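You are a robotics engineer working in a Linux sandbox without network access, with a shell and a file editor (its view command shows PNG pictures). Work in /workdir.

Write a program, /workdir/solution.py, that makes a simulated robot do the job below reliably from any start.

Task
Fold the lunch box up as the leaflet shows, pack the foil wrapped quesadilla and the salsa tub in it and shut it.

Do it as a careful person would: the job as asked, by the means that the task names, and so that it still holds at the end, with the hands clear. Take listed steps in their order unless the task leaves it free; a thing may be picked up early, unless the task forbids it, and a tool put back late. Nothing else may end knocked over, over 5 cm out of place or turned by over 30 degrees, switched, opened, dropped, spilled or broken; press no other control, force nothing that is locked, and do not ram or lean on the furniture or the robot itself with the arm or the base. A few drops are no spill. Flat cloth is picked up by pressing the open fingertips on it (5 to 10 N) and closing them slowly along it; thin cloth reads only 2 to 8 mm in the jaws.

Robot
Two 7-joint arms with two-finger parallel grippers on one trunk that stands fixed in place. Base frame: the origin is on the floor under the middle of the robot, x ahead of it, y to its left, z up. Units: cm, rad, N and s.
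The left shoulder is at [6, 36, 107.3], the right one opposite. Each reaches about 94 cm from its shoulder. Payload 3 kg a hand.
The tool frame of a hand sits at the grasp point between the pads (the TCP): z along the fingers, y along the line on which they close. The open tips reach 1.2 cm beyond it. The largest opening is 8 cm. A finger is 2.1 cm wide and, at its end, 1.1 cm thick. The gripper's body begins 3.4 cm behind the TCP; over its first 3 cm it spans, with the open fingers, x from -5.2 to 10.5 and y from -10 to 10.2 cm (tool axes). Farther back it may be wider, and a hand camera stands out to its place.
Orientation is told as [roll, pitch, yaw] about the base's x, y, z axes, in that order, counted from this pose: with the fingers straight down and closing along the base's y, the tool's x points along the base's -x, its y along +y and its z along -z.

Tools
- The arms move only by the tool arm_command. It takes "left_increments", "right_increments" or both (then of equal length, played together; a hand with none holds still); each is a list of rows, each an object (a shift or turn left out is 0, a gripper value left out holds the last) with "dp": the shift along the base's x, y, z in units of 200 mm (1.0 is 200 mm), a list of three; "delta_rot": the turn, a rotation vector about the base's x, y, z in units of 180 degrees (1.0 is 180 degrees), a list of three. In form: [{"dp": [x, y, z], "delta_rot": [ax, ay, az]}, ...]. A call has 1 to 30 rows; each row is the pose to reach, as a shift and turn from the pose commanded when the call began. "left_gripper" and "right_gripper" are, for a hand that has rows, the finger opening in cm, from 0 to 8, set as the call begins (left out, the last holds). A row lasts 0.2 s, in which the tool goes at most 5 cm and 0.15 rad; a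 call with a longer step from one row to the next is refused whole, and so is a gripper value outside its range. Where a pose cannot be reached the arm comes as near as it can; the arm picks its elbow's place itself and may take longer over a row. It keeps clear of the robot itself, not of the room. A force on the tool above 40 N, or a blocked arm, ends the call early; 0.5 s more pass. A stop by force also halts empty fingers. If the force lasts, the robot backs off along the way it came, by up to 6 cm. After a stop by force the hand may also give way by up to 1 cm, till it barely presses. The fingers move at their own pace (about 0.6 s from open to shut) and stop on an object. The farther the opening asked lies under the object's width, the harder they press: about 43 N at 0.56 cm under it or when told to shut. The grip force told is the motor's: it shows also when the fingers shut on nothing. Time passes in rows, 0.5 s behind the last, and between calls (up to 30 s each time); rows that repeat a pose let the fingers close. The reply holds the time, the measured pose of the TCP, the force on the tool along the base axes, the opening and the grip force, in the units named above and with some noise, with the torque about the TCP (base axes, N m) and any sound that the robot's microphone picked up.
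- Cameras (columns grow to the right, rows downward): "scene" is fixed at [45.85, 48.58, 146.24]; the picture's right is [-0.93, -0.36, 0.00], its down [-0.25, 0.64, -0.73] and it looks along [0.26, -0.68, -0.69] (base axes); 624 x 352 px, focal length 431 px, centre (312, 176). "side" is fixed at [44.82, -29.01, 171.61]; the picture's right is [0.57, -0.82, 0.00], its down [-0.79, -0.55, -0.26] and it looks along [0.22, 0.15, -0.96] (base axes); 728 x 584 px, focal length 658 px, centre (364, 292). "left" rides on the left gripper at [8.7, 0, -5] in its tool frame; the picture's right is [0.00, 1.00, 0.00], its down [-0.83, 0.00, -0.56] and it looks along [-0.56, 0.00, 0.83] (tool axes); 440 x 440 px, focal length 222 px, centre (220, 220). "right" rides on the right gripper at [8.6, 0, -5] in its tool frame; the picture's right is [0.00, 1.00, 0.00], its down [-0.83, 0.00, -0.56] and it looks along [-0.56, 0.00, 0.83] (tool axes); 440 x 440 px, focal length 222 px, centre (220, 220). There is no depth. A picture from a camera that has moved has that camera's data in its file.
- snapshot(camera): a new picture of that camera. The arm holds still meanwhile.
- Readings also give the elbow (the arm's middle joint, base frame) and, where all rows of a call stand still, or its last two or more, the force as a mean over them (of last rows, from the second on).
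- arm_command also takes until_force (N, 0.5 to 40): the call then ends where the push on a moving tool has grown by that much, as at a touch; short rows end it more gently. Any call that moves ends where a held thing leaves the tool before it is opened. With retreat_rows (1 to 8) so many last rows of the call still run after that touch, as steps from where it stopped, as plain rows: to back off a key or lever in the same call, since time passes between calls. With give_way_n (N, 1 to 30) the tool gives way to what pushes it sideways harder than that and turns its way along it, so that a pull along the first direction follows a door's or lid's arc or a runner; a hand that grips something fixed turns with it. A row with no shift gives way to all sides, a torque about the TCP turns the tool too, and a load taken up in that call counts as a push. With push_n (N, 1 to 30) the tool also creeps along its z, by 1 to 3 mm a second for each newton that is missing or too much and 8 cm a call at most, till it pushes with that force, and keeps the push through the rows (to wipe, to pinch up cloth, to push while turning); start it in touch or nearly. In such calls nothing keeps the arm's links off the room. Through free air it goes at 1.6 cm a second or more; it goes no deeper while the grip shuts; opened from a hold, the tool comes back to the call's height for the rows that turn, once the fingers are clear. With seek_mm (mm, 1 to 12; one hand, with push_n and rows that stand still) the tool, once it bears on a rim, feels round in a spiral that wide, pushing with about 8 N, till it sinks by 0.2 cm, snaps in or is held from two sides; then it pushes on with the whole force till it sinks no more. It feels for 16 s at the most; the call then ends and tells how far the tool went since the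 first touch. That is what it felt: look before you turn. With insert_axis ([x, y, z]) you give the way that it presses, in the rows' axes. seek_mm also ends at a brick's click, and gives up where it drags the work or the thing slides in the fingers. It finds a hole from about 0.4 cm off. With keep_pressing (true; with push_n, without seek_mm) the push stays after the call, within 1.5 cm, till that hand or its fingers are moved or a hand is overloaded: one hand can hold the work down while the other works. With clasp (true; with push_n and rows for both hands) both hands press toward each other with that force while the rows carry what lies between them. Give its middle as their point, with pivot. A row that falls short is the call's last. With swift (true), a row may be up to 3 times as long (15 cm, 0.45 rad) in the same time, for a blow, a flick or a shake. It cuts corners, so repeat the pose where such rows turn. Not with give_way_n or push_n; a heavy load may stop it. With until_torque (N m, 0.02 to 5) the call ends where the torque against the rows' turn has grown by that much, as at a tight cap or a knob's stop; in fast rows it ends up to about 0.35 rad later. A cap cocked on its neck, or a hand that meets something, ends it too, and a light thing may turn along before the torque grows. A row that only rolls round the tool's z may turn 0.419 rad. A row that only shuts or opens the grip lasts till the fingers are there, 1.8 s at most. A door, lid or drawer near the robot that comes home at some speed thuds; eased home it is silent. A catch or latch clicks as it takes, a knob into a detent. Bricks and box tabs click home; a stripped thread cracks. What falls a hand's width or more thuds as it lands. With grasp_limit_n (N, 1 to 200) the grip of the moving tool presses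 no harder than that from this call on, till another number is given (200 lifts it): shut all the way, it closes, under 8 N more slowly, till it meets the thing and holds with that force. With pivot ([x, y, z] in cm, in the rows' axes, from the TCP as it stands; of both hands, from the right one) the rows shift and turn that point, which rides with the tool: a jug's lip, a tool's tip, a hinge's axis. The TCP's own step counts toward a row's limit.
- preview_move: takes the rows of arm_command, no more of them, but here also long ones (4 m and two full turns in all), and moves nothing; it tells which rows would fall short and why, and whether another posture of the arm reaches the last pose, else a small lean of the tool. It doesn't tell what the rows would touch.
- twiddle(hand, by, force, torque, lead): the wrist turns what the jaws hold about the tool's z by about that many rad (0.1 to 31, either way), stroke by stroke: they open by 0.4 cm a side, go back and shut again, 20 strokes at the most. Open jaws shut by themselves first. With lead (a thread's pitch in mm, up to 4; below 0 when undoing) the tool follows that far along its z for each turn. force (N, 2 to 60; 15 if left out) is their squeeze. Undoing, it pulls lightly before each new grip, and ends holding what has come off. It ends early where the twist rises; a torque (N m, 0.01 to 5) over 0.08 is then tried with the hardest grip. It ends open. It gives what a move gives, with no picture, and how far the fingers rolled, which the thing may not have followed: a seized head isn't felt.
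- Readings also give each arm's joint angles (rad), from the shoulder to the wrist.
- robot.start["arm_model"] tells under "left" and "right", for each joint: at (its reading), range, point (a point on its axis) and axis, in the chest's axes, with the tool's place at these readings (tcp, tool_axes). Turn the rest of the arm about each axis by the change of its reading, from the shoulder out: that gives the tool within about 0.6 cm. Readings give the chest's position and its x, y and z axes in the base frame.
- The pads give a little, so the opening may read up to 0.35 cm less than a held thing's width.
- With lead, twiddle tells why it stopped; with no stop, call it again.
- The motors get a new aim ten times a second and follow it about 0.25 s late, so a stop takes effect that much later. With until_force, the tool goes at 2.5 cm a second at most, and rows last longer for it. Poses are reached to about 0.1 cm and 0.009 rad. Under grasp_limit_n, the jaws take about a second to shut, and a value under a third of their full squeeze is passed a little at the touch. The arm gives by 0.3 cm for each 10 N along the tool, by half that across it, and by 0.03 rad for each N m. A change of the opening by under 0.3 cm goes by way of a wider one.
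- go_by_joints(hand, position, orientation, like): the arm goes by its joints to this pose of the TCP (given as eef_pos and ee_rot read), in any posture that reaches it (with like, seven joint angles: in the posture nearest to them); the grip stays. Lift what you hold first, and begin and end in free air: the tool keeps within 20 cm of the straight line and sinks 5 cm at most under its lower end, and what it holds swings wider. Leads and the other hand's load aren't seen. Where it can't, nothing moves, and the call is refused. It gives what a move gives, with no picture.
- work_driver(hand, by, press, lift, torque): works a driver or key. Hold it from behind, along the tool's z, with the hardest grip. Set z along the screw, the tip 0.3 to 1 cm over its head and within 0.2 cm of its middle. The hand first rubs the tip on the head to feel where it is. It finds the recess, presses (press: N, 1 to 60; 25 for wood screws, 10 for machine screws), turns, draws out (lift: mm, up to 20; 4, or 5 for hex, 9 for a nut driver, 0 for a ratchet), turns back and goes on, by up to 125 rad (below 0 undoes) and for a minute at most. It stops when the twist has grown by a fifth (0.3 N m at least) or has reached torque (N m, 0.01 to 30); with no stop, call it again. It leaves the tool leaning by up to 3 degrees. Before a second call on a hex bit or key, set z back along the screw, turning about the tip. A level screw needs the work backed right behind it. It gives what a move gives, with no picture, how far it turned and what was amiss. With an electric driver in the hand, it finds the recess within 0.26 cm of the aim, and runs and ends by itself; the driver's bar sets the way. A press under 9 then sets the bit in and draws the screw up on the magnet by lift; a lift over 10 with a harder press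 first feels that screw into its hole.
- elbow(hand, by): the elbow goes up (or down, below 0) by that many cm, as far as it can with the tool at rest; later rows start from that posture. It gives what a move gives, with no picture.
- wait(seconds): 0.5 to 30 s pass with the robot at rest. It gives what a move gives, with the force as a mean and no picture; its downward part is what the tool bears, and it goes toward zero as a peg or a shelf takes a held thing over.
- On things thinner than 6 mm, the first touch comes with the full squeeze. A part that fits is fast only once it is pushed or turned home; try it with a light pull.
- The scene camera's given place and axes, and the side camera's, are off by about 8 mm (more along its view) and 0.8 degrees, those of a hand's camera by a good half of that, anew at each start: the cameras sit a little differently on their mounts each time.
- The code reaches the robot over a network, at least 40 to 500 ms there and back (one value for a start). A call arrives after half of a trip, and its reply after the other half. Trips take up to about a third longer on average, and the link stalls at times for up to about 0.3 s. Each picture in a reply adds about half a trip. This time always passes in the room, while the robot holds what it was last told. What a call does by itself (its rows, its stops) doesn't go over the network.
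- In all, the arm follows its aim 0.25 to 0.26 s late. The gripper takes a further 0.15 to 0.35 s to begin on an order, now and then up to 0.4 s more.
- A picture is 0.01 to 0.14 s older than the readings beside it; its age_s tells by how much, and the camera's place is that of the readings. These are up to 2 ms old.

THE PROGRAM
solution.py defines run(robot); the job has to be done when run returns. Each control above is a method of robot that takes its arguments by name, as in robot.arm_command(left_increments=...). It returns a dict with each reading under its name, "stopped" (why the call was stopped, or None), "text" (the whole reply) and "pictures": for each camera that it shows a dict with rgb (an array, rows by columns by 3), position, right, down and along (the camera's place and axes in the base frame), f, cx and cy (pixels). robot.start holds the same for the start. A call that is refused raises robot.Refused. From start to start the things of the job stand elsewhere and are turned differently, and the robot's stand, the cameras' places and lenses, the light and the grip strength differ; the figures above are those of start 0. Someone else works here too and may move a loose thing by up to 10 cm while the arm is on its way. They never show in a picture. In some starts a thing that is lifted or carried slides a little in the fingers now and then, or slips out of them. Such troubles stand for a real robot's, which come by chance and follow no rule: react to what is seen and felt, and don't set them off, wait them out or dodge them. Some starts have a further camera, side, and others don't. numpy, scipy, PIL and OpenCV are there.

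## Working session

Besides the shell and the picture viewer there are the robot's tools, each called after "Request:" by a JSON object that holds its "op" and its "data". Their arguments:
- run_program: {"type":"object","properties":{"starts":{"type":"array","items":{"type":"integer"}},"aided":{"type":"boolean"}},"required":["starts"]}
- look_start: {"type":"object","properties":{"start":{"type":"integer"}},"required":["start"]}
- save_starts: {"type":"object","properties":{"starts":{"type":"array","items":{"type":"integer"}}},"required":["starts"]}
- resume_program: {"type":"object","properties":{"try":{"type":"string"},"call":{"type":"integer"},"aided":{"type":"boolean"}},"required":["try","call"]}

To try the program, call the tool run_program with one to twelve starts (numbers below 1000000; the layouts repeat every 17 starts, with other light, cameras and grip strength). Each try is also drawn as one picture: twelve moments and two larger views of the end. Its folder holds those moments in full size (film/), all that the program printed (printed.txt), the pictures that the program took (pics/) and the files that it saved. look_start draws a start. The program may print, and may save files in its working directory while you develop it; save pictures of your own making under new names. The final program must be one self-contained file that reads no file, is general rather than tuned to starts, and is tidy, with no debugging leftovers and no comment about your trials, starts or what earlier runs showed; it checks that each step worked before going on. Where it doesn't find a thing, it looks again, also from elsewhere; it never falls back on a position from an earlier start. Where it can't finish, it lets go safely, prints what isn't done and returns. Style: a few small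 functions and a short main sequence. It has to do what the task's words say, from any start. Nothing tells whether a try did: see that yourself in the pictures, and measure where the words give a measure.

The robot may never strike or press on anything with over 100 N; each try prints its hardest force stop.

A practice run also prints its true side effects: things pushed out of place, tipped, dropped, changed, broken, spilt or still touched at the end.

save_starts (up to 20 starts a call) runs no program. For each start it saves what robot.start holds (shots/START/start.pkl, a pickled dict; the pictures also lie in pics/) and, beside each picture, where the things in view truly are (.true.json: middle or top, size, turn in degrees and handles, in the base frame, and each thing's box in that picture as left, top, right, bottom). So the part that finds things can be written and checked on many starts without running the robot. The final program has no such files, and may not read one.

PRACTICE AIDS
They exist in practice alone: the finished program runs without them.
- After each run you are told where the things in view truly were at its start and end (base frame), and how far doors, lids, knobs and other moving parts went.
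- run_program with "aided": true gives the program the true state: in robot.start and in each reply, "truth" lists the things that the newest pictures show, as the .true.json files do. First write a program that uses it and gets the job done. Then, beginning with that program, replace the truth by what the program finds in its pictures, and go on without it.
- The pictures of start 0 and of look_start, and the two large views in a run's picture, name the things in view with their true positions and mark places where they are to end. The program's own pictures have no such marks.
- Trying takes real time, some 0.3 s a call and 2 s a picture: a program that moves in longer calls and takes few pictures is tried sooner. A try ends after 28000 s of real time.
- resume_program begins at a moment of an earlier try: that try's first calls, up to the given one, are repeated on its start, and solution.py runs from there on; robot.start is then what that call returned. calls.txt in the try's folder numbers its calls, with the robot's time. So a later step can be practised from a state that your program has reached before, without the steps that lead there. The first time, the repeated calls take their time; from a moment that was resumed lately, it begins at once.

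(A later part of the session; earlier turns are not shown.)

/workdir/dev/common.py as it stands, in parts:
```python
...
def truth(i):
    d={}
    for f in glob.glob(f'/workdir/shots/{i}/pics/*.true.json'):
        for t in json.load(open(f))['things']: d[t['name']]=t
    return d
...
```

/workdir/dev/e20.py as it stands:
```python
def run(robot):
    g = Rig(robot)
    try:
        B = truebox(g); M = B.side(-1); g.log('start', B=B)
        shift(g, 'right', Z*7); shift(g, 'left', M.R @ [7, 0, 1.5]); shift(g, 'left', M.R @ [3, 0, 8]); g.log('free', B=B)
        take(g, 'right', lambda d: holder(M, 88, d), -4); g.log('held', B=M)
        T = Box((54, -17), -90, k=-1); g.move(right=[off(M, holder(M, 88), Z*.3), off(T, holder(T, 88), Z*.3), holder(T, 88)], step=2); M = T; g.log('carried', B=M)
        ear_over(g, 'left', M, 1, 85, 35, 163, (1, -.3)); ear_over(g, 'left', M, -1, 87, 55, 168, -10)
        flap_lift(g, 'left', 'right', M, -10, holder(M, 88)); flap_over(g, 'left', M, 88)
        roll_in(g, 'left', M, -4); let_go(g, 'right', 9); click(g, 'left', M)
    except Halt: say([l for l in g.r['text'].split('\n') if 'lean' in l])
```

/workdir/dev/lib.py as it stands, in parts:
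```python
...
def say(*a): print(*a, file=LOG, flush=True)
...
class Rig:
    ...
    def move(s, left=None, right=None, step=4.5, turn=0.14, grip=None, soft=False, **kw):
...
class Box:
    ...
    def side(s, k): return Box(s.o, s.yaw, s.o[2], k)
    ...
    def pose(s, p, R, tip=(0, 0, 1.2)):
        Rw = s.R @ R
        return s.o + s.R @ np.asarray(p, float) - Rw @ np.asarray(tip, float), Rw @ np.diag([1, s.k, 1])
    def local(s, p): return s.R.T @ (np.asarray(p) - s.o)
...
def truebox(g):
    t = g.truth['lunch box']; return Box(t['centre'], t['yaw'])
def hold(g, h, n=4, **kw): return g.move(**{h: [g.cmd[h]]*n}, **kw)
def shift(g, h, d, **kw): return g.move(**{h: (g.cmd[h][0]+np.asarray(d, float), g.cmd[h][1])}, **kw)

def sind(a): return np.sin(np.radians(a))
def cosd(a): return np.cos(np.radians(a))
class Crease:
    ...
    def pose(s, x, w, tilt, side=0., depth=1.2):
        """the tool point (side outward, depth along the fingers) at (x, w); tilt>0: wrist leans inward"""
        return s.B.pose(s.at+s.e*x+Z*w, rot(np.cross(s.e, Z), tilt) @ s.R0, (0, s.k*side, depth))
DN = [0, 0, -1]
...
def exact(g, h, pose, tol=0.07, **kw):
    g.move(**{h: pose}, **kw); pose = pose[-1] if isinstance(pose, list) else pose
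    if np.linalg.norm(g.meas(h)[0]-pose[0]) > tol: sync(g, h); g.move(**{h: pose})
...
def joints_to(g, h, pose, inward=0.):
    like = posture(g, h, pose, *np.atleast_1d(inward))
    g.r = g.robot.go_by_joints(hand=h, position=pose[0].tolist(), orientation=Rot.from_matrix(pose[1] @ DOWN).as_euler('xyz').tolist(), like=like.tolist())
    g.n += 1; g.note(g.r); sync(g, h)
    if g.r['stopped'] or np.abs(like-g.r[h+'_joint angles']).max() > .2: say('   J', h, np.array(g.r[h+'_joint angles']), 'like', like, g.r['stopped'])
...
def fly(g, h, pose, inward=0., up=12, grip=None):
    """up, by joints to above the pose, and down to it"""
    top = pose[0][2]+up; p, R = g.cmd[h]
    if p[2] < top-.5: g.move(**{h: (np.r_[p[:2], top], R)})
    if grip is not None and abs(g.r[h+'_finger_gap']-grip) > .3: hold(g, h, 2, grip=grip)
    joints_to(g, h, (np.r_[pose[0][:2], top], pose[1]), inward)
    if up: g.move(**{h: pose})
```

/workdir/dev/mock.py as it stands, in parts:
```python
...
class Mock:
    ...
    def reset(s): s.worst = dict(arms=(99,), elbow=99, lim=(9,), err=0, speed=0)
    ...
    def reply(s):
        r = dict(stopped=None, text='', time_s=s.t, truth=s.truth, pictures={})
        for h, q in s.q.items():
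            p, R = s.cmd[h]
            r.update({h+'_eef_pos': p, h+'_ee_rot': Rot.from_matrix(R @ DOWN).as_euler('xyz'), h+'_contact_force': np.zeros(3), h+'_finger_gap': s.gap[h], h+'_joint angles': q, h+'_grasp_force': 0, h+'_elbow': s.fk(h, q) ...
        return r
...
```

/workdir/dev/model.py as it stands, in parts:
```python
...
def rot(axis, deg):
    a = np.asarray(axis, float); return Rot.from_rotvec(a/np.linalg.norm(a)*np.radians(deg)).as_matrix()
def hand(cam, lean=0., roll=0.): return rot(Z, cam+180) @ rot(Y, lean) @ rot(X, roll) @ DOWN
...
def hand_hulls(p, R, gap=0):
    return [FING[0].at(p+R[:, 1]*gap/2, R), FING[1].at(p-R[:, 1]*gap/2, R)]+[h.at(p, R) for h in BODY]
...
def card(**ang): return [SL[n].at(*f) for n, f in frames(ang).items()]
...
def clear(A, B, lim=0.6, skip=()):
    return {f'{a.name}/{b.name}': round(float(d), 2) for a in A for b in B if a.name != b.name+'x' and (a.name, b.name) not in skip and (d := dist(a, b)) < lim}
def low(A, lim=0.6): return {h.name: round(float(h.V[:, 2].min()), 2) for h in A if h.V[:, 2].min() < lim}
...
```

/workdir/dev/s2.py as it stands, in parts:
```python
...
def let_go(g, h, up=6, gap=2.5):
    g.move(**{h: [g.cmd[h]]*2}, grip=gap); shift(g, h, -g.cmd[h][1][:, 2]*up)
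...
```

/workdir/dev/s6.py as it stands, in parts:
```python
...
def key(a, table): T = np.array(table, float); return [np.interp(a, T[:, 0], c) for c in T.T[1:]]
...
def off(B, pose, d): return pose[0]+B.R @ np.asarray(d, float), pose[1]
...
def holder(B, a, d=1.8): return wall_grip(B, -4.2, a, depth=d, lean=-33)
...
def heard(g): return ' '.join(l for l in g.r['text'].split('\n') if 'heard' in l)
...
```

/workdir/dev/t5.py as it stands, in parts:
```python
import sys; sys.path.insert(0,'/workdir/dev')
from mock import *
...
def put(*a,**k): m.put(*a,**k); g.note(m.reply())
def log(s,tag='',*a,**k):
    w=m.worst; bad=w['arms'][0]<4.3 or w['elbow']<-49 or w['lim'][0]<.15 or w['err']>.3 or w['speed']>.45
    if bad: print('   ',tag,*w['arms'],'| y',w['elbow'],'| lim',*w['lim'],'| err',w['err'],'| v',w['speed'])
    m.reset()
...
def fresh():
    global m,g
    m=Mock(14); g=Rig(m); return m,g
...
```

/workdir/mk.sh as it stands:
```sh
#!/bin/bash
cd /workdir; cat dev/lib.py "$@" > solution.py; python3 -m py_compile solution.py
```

```bash
cd /workdir
cat > dev/s7.py <<'E'
def bear(B, q, n, H, gap=0., side=None, reach=1.5):
    """a fingertip over q bears on the panel that faces n; side: the way to the working finger, None for both shut"""
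    k = 0 if side is None else np.sign(H[:, 1] @ side); T = np.array([0, k*(gap/2+.55), 1.2])
    V = np.array([(x, y*(.55 if k else 1.1)+(y*k >= 0)*y*.41*d, -d) for x in (-1, 1) for y in (-1, 1) for d in (0, reach)]) @ H.T
    return B.pose(q+n*(-V @ n).max(), H, T)
HINGE = np.array([0, 5.53, 5.18])
def along(a): return np.array([0, -sind(a), cosd(a)])
def hold_flap(g, h, B, inward):
    P = lambda d: B.pose(HINGE+[-3.5, 0, 0]+along(-3)*(14.6-d), hand(180, -12))
    fly(g, h, P(-1), inward, 3, 4); g.move(**{h: P(3)}, step=2); hold(g, h, 2, grip=0); g.log('flap held', B=B)
def wing(g, h, B, inward):
    H = hand(180, 70); c = HINGE+along(-3)*6.5+[7.2, 0, 0]
    def at(e):
        n = np.array([sind(e), cosd(e), 0]); return bear(B, c+3*np.array([cosd(e), -sind(e), 0])+.15*n, n, H, 4, -Y)
    P = off(B, at(0), (0, 1.2, 0))
    fly(g, h, off(B, P, (5, 0, 0)), inward, 6, 4)
    g.move(**{h: [P]+[at(e) for e in range(0, 91, 10)]}, step=1.5); g.log('wing 90', B=B)
    g.move(**{h: [at(e) for e in range(99, 136, 9)]}, step=1.5); g.log('wing 135', B=B)
    g.move(**{h: [B.pose(c+[-2.5, -.2, 0], H)]*4}, step=.5, grip=0, grasp_limit_n=15); g.log('wing pinched', B=B)
def wing_free(g, h, B):
    hold(g, h, 2, grip=5, grasp_limit_n=200); shift(g, h, B.R @ [8, 0, 1], step=2); g.log('wing free', B=B)
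VG = 3.5
def vee(B, lid, flap, roll):
    b = 90-lid+roll; H = rot(X, roll) @ hand(0, -8)
    return B.pose(HINGE+[1, 0, 0]+along(lid)*(10.17+.15*np.tan(np.radians(flap/2))-VG*sind(flap-b)/sind(flap))+.15*along(lid-90), H, (0, np.sign(H[1, 1])*VG/2, 1.2))
def tuck(g, h, B, inward):
    H = rot(X, -30) @ hand(0, -8); c = HINGE+[1, 0, 0]+along(-3)*10.17
    at = lambda a: bear(B, c+3.3*along(a-3)+.15*along(a-93), along(a-93), H, VG, -Y)
    fly(g, h, off(B, at(0), (0, 1.5, 0)), inward, 5, VG)
    g.move(**{h: [at(a) for a in range(0, 101, 10)]+[vee(B, -3, 110, -30)]}, step=1.5); g.log('tucked', B=B)
def pin_wall(g, h, B):
    P = lambda u, z: B.pose((u, 0, z), hand(180, 80), (-1.05, 0, 1.2))
    g.move(**{h: [P(13, 9), P(8.2, 7)]}, grip=6, step=2.5); exact(g, h, P(8.15, 5.9))
    hold(g, h, 8, push_n=15, insert_axis=DN, keep_pressing=True); g.log('pinned', B=B)
SHUTTING = [(-3, 110, -30), (60, 112, 15), (68, 110, 14), (76, 100, 9), (84, 92, 3), (91.5, 90, 0)]
def shut(g, h, B):
    for A in (range(0, 31, 5), range(35, 56, 5), (60, 63), (66, 69), (72, 76), (80, 84, 88, 91.5)):
        g.move(**{h: [vee(B, a, *key(a, SHUTTING)) for a in A]}, step=1.2); g.log(f'lid {A[-1]} '+heard(g), B=B)
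    shift(g, h, Z*2, step=.5); shift(g, h, Z*8); g.log('released', B=B)
def pick(g, h, c, yaw, width):
    P = lambda z: (np.r_[c[:2], 74+z], rot(Z, yaw) @ hand(180))
    fly(g, h, P(5), 0, 8, min(8, width+2.5)); exact(g, h, P(1.9), step=2)
    hold(g, h, 3, grip=0, grasp_limit_n=15); g.log('picked'); g.move(**{h: P(10)})
def lay(g, h, B, u, v, width):
    P = lambda z, u=u: B.pose((u, v, z-1.2), hand(270))
    g.move(**{h: [P(10), P(5)]}); exact(g, h, P(2.35), step=1); g.log('down', B=B)
    hold(g, h, 2, grip=width+.6, grasp_limit_n=200); g.log('laid', B=B); g.move(**{h: P(5)}, step=1.5)
def pack(g, h, B):
    t = g.truth['salsa tub']; pick(g, h, t['centre'], 0, 4.2); lay(g, h, B, -2, -.5, 4.2)
    P = lambda u, z: B.pose((u, -.5, z-1.2), hand(270))
    g.move(**{h: P(2.2, 5)}, grip=0); hold(g, h, 2); g.move(**{h: [P(2.2, 2.35), P(-.7, 2.35), P(0, 2.35), P(0, 10)]}, step=1.5); g.log('pushed', B=B)
    t = g.truth['foil wrapped quesadilla']; yaw = (t['yaw']+90) % 180-90
    pick(g, h, np.array(t['centre'])-rot(Z, yaw) @ X*.7, yaw, 4.7); lay(g, h, B, 2, -.45, 4.7); shift(g, h, Z*8)
E
cat > dev/e22.py <<'E'
def run(robot):
    g = Rig(robot)
    try:
        M = truebox(g).side(-1); B = Box((48, -3), -90); g.log('start', B=M)
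        p, R = g.cmd['left']; d = B.o-M.o; g.move(left=[(p+Z*1.3, R), (p+d+Z*1.3, R), (p+d+Z*.7, R)], step=2.5); let_go(g, 'left', 8); g.log('moved', B=B)
        g.move(left=(np.array([48, 22, 98.]), R)); B = truebox(g); M = B.side(-1)
        pack(g, 'right', B); say([(n, B.local(g.truth[n]['centre']), g.truth[n]['yaw']) for n in ('salsa tub', 'foil wrapped quesadilla')])
        shift(g, 'right', [0, -22, 6]); hold_flap(g, 'left', B, -5); wing(g, 'right', B, 0); let_go(g, 'left', 5, 4)
        shift(g, 'left', [0, 18, 0]); wing(g, 'left', M, -4); wing_free(g, 'right', B); tuck(g, 'right', B, 0)
        wing_free(g, 'left', M); pin_wall(g, 'left', M); shut(g, 'right', B)
        shift(g, 'left', Z*1.5, step=.5); shift(g, 'left', [0, 8, 8]); g.log('end', B=B)
    except Halt: say([l for l in g.r['text'].split('\n') if 'lean' in l])
E
cat > dev/t20.py <<'E'
import sys; sys.path.insert(0,'/workdir/dev')
from t5 import *
import model as md
B=Box((0,0),0,0); M=B.side(-1)
LOCK=dict(FW=87,BW=87,**{s+k:90 for s in 'LR' for k in ('OW','WT','IW','FE','BE')})
def named(A,p):
    for h in A: h.name=p+h.name
    return A
pinch=named(md.hand_hulls(*M.pose(HINGE+along(-3)*6.5+[4.7,-.2,0],hand(180,70)),.6),'P')
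pinw=named(md.hand_hulls(*M.pose((8.15,0,5.4),hand(180,80),(-1.05,0,1.2)),6),'W')
print(md.clear(pinch,md.card(LLW=178,RLW=90,TF=110,**LOCK),.7),md.low(pinw,5))
for a in (-3,15,30,45,60,68,76,84,91.5):
    f,r=key(a,SHUTTING); A=md.hand_hulls(*vee(B,a,f,r),VG); C=md.card(LID=a+3,TF=f,LLW=90,RLW=90,**LOCK)
    print(a,md.clear(A,C+pinw+(pinch if a<0 else []),.8),md.clear(pinw,[c for c in C if c.name in('LID','TF','LLW')],.6),md.clear([c for c in C if c.name=='TF'],[c for c in C if c.name=='FW'],2))
m,g=fresh(); put((54,-17.2),-90); B=truebox(g); M=B.side(-1)
joints_to(g,'left',M.pose((8,-.7,1.15),hand(270,0,0)),-4); joints_to(g,'right',off(M,holder(M,88),(-5,0,7)),-4)
put((48,-3),-90); m.truth+=[dict(name='salsa tub',centre=[52,-32.6,75],yaw=0),dict(name='foil wrapped quesadilla',centre=[40.9,-37.6,75],yaw=-6)]
m.reset(); m.start={**m.start,**m.reply()}; run(m)
E
python3 dev/t20.py s2.py s3.py s4.py s5.py s6.py s7.py e22.py
```

```text
{'Pf+/LID': 0.3, 'Pf+/TF': 0.68, 'Pf+/LLW': 0.23, 'Pf-/LID': -0.15, 'Pf-/LLW': -0.14} {'Wbbox': 2.27, 'Wl7': 4.12}
-3 {'f+/TF': -0.1, 'f-/LID': -0.07} {'Wf-/LLW': 0.39} {}
15 {'f+/TF': -0.08, 'f-/LID': -0.08} {'Wf-/LLW': 0.44} {}
30 {'f+/TF': -0.07, 'f-/LID': -0.09} {'Wf-/LLW': 0.39} {}
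45 {'f+/TF': -0.06, 'f-/LID': -0.1} {'Wf+/LLW': 0.39, 'Wf-/LLW': 0.4} {}
60 {'f+/LID': 0.78, 'f+/TF': -0.05, 'f-/LID': -0.1} {'Wf+/LLW': 0.4, 'Wf-/LLW': 0.52} {'TF/FW': 1.21}
68 {'f+/LID': 0.51, 'f+/TF': -0.03, 'f-/LID': -0.12} {'Wf+/LLW': 0.4, 'Wf-/LLW': 0.6} {'TF/FW': 1.15}
76 {'f+/LID': 0.39, 'f+/TF': -0.03, 'f-/LID': -0.13} {'Wf+/LLW': 0.44} {'TF/FW': 0.48}
84 {'f+/FW': 0.57, 'f+/LID': 0.27, 'f+/TF': -0.01, 'f-/LID': -0.14} {'Wf+/LLW': 0.6} {'TF/FW': 0.16}
91.5 {'f+/FW': -0.06, 'f+/LID': 0.28, 'f+/TF': 0.22, 'f-/LID': -0.15} {} {'TF/FW': 0.47}
    moved 9.2 hand l7 | y -49.4 | lim 0.46 r 4 | err 0 | v 0.08
    picked 12.4 hand l7 | y -49.4 | lim 0.45 r 4 | err 0 | v 0.14
    picked 8.0 hand l7 | y -49.5 | lim 0.13 r 4 | err 0 | v 0.17
    down 10.0 hand l7 | y -49.5 | lim 0.13 r 4 | err 0 | v 0.18
```

```bash
cd /workdir; ./mk.sh dev/drag.py dev/s[2-7].py dev/e22.py; cat > lg.sh <<'E'
#!/bin/bash
cd /workdir; d=$(ls -d runs/* | tail -${1:-1}); for x in $d; do echo $x; sed -E 's/ [LR](BE|FE|IW|OW|WT)=(8[7-9]|9[0-3])\??//g' $x/log.txt | cut -c1-250; done
E
```

```text
(no output)
```

Request:
{"op": "resume_program", "data": {"try": "077_start14", "call": 210, "aided": true}}

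```text
start 14: the program ran to its end; ended at 432 s after 30 calls; force stops 2, the hardest at 56 N; side effects: lunch right roll is still touched; l packet is still touched; picture: runs/078_start14/film.png
truly, at the start (base frame, cm): lunch box middle [46.8, -7.0, 74.1], turned -74.0 degrees; foil wrapped quesadilla middle [40.9, -37.6, 74.8], turned -6.0 degrees; lunch box inside top [47.2, -6.9, 74.3], turned -74.0 degrees; salsa tub middle [51.3, -33.1, 75.0], turned -116.0 degrees; lunch box left wall top middle [43.0, 6.3, 74.1], turned to 0.0 degrees (shut 90.0, open 0.0); lunch box left outer wall middle [43.8, 3.5, 74.1], turned to -0.0 degrees (shut 90.0, open 0.0); lunch box left inner wall middle [42.2, 9.0, 74.1], turned to 0.0 degrees (shut 90.0, open 0.0); lunch box left front ear middle [36.6, 0.8, 74.1], turned to -0.0 degrees (shut 90.0, open 0.0); lunch box right inner wall middle [51.4, -22.9, 74.1], turned to 0.0 degrees (shut 90.0, open 0.0); lunch box left back ear middle [51.3, 5.0, 74.1], turned to 0.0 degrees (shut 90.0, open 0.0); lunch box right wall top middle [50.7, -20.2, 74.1], turned to 0.0 degrees (shut 90.0, open 0.0); lunch box right front ear middle [42.3, -19.0, 74.1], turned to -0.0 degrees (shut 90.0, open 0.0); lunch box front wall middle [39.4, -9.1, 74.1], turned to 0.0 degrees (shut 90.0, open 0.0); green lid middle [41.8, 21.2, 75.2], turned 90.0 degrees; lunch box right outer wall middle [49.9, -17.4, 74.1], turned to -0.0 degrees (shut 90.0, open 0.0); lunch box back wall middle [54.3, -4.8, 74.1], turned to -0.0 degrees (shut 90.0, open 0.0)
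truly, at the end (base frame, cm): lunch box middle [48.8, -1.0, 74.1], turned -86.0 degrees; foil wrapped quesadilla middle [48.6, -5.0, 77.8], turned 0.0 degrees; lunch box inside top [49.2, -1.0, 74.3], turned -86.0 degrees; salsa tub middle [47.7, 1.2, 75.3], turned -124.0 degrees; lunch box right wall top middle [49.4, -9.0, 79.2], turned to 94.3 degrees (shut 90.0, open 0.0); lunch box right inner wall middle [49.4, -8.6, 76.7], turned to 85.4 degrees (shut 90.0, open 0.0); lunch box right front ear middle [46.3, -9.2, 76.7], turned to 89.4 degrees (shut 90.0, open 0.0); lunch box right outer wall middle [49.4, -9.3, 76.7], turned to 89.5 degrees (shut 90.0, open 0.0); lunch box front wall middle [43.5, -1.4, 76.7], turned to 87.5 degrees (shut 90.0, open 0.0); lunch box right back ear middle [52.5, -8.8, 76.7], turned to 89.4 degrees (shut 90.0, open 0.0); lunch box back wall middle [54.2, -0.6, 76.7], turned to 87.4 degrees (shut 90.0, open 0.0); lunch box lid middle [54.5, -0.6, 84.3], turned to -0.0 degrees (shut 90.0, open 0.0); lunch box right lid wing middle [55.2, -9.6, 84.4], turned to -0.3 degrees (shut 90.0, open 0.0); lunch box left inner wall middle [48.3, 6.6, 76.7], turned to 85.4 degrees (shut 90.0, open 0.0); lunch box left front ear middle [45.2, 6.8, 76.7], turned to 89.4 degrees (shut 90.0, open 0.0); lunch box left outer wall middle [48.3, 7.3, 76.7], turned to 89.4 degrees (shut 90.0, open 0.0)
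truly, parts that move: lunch box left wall top turns from 90 (shut) to 0 (open) degrees: 0 at the start, 0 to 0 on the way, 0 at the end; lunch box left outer wall turns from 90 (shut) to 0 (open) degrees: -0 at the start, -0 to 90.5 on the way, 89.4 at the end; lunch box left inner wall turns from 90 (shut) to 0 (open) degrees: 0 at the start, 0 to 85.4 on the way, 85.4 at the end; lunch box left front ear turns from 90 (shut) to 0 (open) degrees: -0 at the start, -0 to 172 on the way, 89.4 at the end; lunch box right inner wall turns from 90 (shut) to 0 (open) degrees: 0 at the start, 0 to 90.5 on the way, 85.4 at the end; lunch box left back ear turns from 90 (shut) to 0 (open) degrees: 0 at the start, 0 to 160.9 on the way, 89.4 at the end; lunch box right wall top turns from 90 (shut) to 0 (open) degrees: 0 at the start, 0 to 94.3 on the way, 94.3 at the end; lunch box right front ear turns from 90 (shut) to 0 (open) degrees: -0 at the start, -0 to 89.4 on the way, 89.4 at the end
```

```bash
cd /workdir; ./lg.sh
```

```text
runs/078_start14
[0] start: l[7.99 -0.47 1.87] F[6.1 -5.8 26.7] g0.97 r[-9.60 -6.00 11.70] F[0.2 -0.7 -0.6] g2.47 | BW=87 FW=88 @54.1,-17.2,-90
[3] moved: l[-8.10 -0.63 9.37] F[0.1 -0.2 -0.5] g2.45 e[0.03 -0.10 -1.20] 0.3d r[23.82 0.17 11.63] F[-0.1 -0.1 -0.1] g2.47 | BW=87 FW=88 @48.1,-3.1,-90
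[11] picked: l[47.63 22.28 96.67] F[0.8 0.3 -0.5] g2.45 e[-0.37 0.28 -1.33] 0.3d r[52.00 -32.60 75.80] F[1.0 -0.2 0.2] g4.13 | BW=87? FW=88? @48.1,-3.1,-90
[15] down: r[-2.14 -0.59 2.69] F[2.3 -5.9 18.4] g4.13 e[-0.14 -0.09 0.34] 1.0d | BW=87 FW=88 @48.8,-3.0,-86 tilt2
[16] laid: r[-2.11 -0.53 2.87] F[0.4 0.9 0.1] g4.82 e[-0.11 -0.03 0.52] 1.7d | BW=87 FW=88 @48.8,-2.9,-86
[20] pushed: r[0.17 -0.62 9.43] F[-0.2 -0.2 -0.9] g0.00 e[0.17 -0.12 -0.57] 1.2d | BW=87 FW=88 @48.8,-0.5,-86
[27] picked: r[40.13 -37.52 75.81] F[0.2 0.5 0.6] g4.41 | BW=87? FW=88? @48.8,-0.5,-86
   STOP stopped in row 3 (right hand): the force on the tool passed its limit at 56 N (the readings are from after the stop); the commanded pose is now the measured one
[30] HALT: l[47.69 22.25 96.67] F[0.6 0.0 -0.5] g2.45 r[47.77 -4.96 78.72] F[0.1 0.4 5.9] g4.41 | BW=87 FW=88 RIW=85 RWT=94 @48.8,-1.0,-86
[]
```

View /workdir/runs/078_start14/film.png

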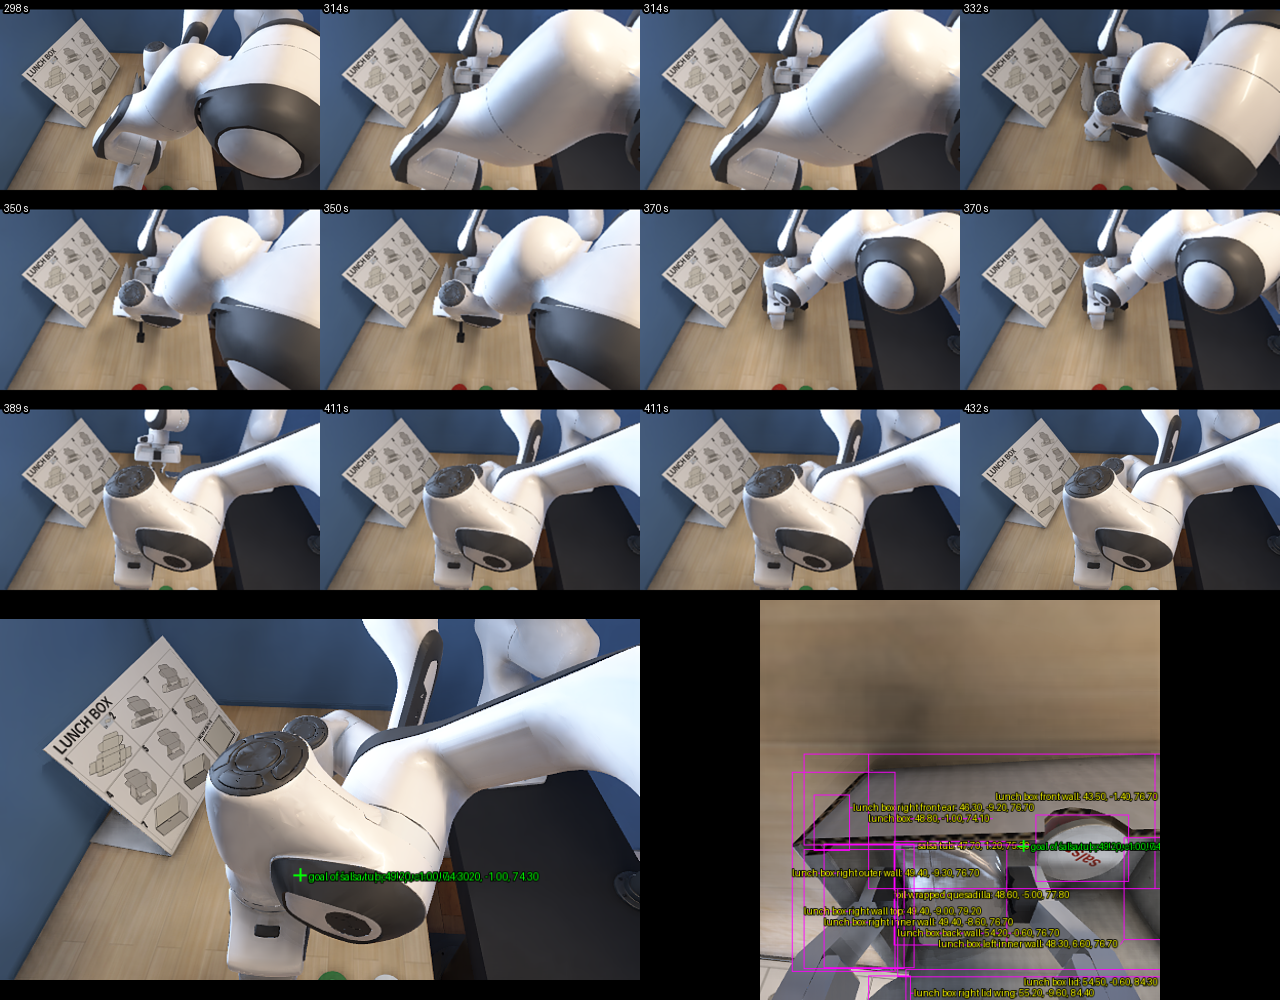

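```bash
cd /workdir; cat > dev/e23.py <<'E'
def run(robot):
    g = Rig(robot)
    try:
        B = Box((48.1, -3.1), -90); h = 'right'
        P = lambda z, u=-2, v=-.5: B.pose((u, v, z-1.2), hand(270))
        def tq(tag):
            hold(g, h, 3); g.log(tag+f" T{B.R.T @ g.r['right_wrist_torque']} tub{B.local(g.truth['salsa tub']['centre'])}", B=B)
        g.move(right=[P(10, 22, -3), P(10, v=-3)]); tq('front'); g.move(right=P(5)); tq('5')
        for z in (4, 3.4, 3, 2.7, 2.4, 2.2): g.move(right=P(z), step=.5); tq(str(z))
    except Halt: say([l for l in g.r['text'].split('\n') if 'lean' in l])
E
./mk.sh dev/drag.py dev/s[2-7].py dev/e23.py; sed -n 211,226p runs/078_start14/calls.txt
```

```text
211 384.1 s arm_command
212 385.8 s arm_command
213 386.9 s arm_command
214 388.5 s arm_command
215 389.4 s arm_command
216 391.4 s arm_command
217 395.6 s go_by_joints
218 396.6 s arm_command
219 397.7 s arm_command
220 398.6 s arm_command
221 401.4 s arm_command
222 402.5 s arm_command
223 405.1 s arm_command
224 406.4 s arm_command
225 407.3 s arm_command
226 409.7 s arm_command
```

Request:
{"op": "resume_program", "data": {"try": "078_start14", "call": 222, "aided": true}}

```text
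start 14: the program ran to its end; ended at 421 s after 16 calls; force stops 0; side effects: lunch left roll is still touched; lunch left inner is still touched; l salsa is still touched; picture: runs/079_start14/film.png
truly, at the start (base frame, cm): lunch box middle [46.8, -7.0, 74.1], turned -74.0 degrees; foil wrapped quesadilla middle [40.9, -37.6, 74.8], turned -6.0 degrees; lunch box inside top [47.2, -6.9, 74.3], turned -74.0 degrees; salsa tub middle [51.3, -33.1, 75.0], turned -116.0 degrees; lunch box left wall top middle [43.0, 6.3, 74.1], turned to 0.0 degrees (shut 90.0, open 0.0); lunch box left outer wall middle [43.8, 3.5, 74.1], turned to -0.0 degrees (shut 90.0, open 0.0); lunch box left inner wall middle [42.2, 9.0, 74.1], turned to 0.0 degrees (shut 90.0, open 0.0); lunch box left front ear middle [36.6, 0.8, 74.1], turned to -0.0 degrees (shut 90.0, open 0.0); lunch box right inner wall middle [51.4, -22.9, 74.1], turned to 0.0 degrees (shut 90.0, open 0.0); lunch box left back ear middle [51.3, 5.0, 74.1], turned to 0.0 degrees (shut 90.0, open 0.0); lunch box right wall top middle [50.7, -20.2, 74.1], turned to 0.0 degrees (shut 90.0, open 0.0); lunch box right front ear middle [42.3, -19.0, 74.1], turned to -0.0 degrees (shut 90.0, open 0.0); lunch box front wall middle [39.4, -9.1, 74.1], turned to 0.0 degrees (shut 90.0, open 0.0); green lid middle [41.8, 21.2, 75.2], turned 90.0 degrees; lunch box right outer wall middle [49.9, -17.4, 74.1], turned to -0.0 degrees (shut 90.0, open 0.0); lunch box back wall middle [54.3, -4.8, 74.1], turned to -0.0 degrees (shut 90.0, open 0.0)
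truly, at the end (base frame, cm): lunch box middle [48.2, -3.0, 74.2], turned -90.0 degrees; lunch box inside top [48.6, -3.0, 74.3], turned -90.0 degrees; salsa tub middle [47.4, -1.0, 75.9], turned -123.0 degrees; lunch box front wall middle [42.8, -3.0, 76.7], turned to 87.5 degrees (shut 90.0, open 0.0); lunch box left inner wall middle [48.2, 4.7, 76.7], turned to 87.6 degrees (shut 90.0, open 0.0); lunch box left outer wall middle [48.2, 5.4, 76.7], turned to 89.4 degrees (shut 90.0, open 0.0); lunch box left front ear middle [45.1, 5.0, 76.7], turned to 89.4 degrees (shut 90.0, open 0.0); lunch box back wall middle [53.5, -3.0, 76.7], turned to 87.4 degrees (shut 90.0, open 0.0); lunch box left wall top middle [48.2, 5.1, 79.2], turned to 91.6 degrees (shut 90.0, open 0.0); lunch box right inner wall middle [48.1, -10.6, 76.8], turned to 90.5 degrees (shut 90.0, open 0.0); lunch box lid middle [53.8, -3.0, 84.3], turned to 0.3 degrees (shut 90.0, open 0.0); lunch box right wall top middle [48.1, -11.0, 79.3], turned to 88.7 degrees (shut 90.0, open 0.0); lunch box right outer wall middle [48.1, -11.3, 76.7], turned to 89.4 degrees (shut 90.0, open 0.0); lunch box left lid wing middle [53.8, 6.1, 84.4], turned to 0.8 degrees (shut 90.0, open 0.0); lunch box right lid wing middle [53.8, -12.0, 84.5], turned to -0.3 degrees (shut 90.0, open 0.0); lunch box tuck flap middle [54.1, -3.0, 91.6], turned to 0.7 degrees (shut 90.0, open 0.0)
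truly, parts that move: lunch box left wall top turns from 90 (shut) to 0 (open) degrees: 0 at the start, 0 to 91.8 on the way, 91.6 at the end; lunch box left outer wall turns from 90 (shut) to 0 (open) degrees: -0 at the start, -0 to 89.5 on the way, 89.4 at the end; lunch box left inner wall turns from 90 (shut) to 0 (open) degrees: 0 at the start, 0 to 89 on the way, 87.6 at the end; lunch box left front ear turns from 90 (shut) to 0 (open) degrees: -0 at the start, -0 to 89.4 on the way, 89.4 at the end; lunch box right inner wall turns from 90 (shut) to 0 (open) degrees: 0 at the start, 0 to 90.5 on the way, 90.5 at the end; lunch box left back ear turns from 90 (shut) to 0 (open) degrees: 0 at the start, 0 to 89.4 on the way, 89.4 at the end; lunch box right wall top turns from 90 (shut) to 0 (open) degrees: 0 at the start, 0 to 88.7 on the way, 88.7 at the end; lunch box right front ear turns from 90 (shut) to 0 (open) degrees: -0 at the start, -0 to -0 on the way, -0 at the end
```

```bash
cd /workdir; ./lg.sh
```

```text
runs/079_start14
[2] front T[0.03 0.03 0.01] tub[-2.1 -3.   9.2]: l[-25.38 -0.44 22.68] F[0.4 0.1 0.2] g2.44 r[-2.09 -3.07 10.06] F[0.7 -0.3 -0.1] g4.13 | BW=87 FW=88 @48.1,-3.1,-90
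[4] 5 T[-0.01 -0.02 -0.02] tub[-2.1 -0.7  4.1]: r[-2.11 -0.77 4.91] F[-0.1 -0.2 -0.6] g4.13 e[-0.11 -0.27 -0.09] 0.5d | BW=87 FW=88 @48.1,-3.1,-90
[6] 4 T[-0.03  0.02  0.02] tub[-2.  -0.7  3.3]: r[-2.01 -0.78 4.10] F[-0.1 -1.0 -0.2] g4.13 e[-0.01 -0.28 0.10] 0.5d | BW=87 FW=88 @48.1,-3.1,-90
[8] 3.4 T[ 0.01 -0.03 -0.01] tub[-2.  -0.7  2.6]: r[-1.99 -0.78 3.40] F[0.2 -0.2 -1.6] g4.13 e[0.01 -0.28 0.00] 0.5d | BW=87 FW=88 @48.1,-3.1,-90
[10] 3 T[0.   0.03 0.  ] tub[-2.  -0.8  2.2]: r[-2.00 -0.87 3.02] F[-0.5 0.2 1.1] g4.13 e[-0.00 -0.37 0.02] 0.5d | BW=87 FW=88 @48.1,-3.0,-90
[12] 2.7 T[0.04 0.26 0.07] tub[-2.1 -0.7  2.1]: r[-2.09 -0.76 2.89] F[-1.3 -1.3 3.7] g4.13 e[-0.09 -0.26 0.19] 1.0d | BW=87 FW=88 @48.2,-3.0,-90
[14] 2.4 T[0.03 0.46 0.12] tub[-2.1 -0.7  2. ]: r[-2.11 -0.72 2.79] F[0.6 -1.1 9.1] g4.13 e[-0.11 -0.22 0.39] 1.4d | BW=87 FW=88 @48.2,-3.0,-90
[16] 2.2 T[0.05 0.64 0.1 ] tub[-2.1 -0.7  1.9]: r[-2.13 -0.72 2.74] F[1.6 -1.8 9.6] g4.13 e[-0.13 -0.22 0.54] 1.6d | BW=87 FW=88 @48.2,-3.0,-90
```

```bash
cd /workdir; ls; ls dev; cat mk.sh lg.sh; wc -l dev/*.py | tail -50
```

```text
__pycache__
dev
lg.sh
mk.sh
pics
runs
shots
solution.py
start0
common.py
drag.py
e1.py
e10.py
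e11.py
e12.py
e13.py
e14.py
e15.py
e16.py
e17.py
e18.py
e19.py
e2.py
e20.py
e21.py
e22.py
e23.py
e3.py
e4.py
e5.py
e6.py
e7.py
e8.py
e9.py
handview.py
kin.py
lib.py
mock.py
model.py
outline.py
q.py
s1.py
s2.py
s3.py
s4.py
s5.py
s6.py
s7.py
t1.py
t10.py
t11.py
t12.py
t13.py
t14.py
t15.py
t16.py
t17.py
t18.py
t19.py
t2.py
t20.py
t3.py
t4.py
t5.py
t6.py
t7.py
t8.py
t9.py
#!/bin/bash
cd /workdir; cat dev/lib.py "$@" > solution.py; python3 -m py_compile solution.py
#!/bin/bash
cd /workdir; d=$(ls -d runs/* | tail -${1:-1}); for x in $d; do echo $x; sed -E 's/ [LR](BE|FE|IW|OW|WT)=(8[7-9]|9[0-3])\??//g' $x/log.txt | cut -c1-250; done
   13 dev/e17.py
    5 dev/e18.py
   20 dev/e19.py
   23 dev/e2.py
   11 dev/e20.py
   10 dev/e21.py
   12 dev/e22.py
   10 dev/e23.py
   12 dev/e3.py
   25 dev/e4.py
   32 dev/e5.py
   15 dev/e6.py
    3 dev/e7.py
   15 dev/e8.py
    9 dev/e9.py
   13 dev/handview.py
   25 dev/kin.py
  199 dev/lib.py
   74 dev/mock.py
   77 dev/model.py
   20 dev/outline.py
   17 dev/q.py
   84 dev/s1.py
  102 dev/s2.py
   64 dev/s3.py
   31 dev/s4.py
   41 dev/s5.py
   41 dev/s6.py
   53 dev/s7.py
   23 dev/t1.py
   21 dev/t10.py
    4 dev/t11.py
    8 dev/t12.py
   14 dev/t13.py
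   32 dev/t14.py
   22 dev/t15.py
   10 dev/t16.py
    4 dev/t17.py
   19 dev/t18.py
   10 dev/t19.py
    4 dev/t2.py
   18 dev/t20.py
   14 dev/t3.py
    8 dev/t4.py
   17 dev/t5.py
   14 dev/t6.py
   11 dev/t7.py
    4 dev/t8.py
   16 dev/t9.py
 1465 total
```

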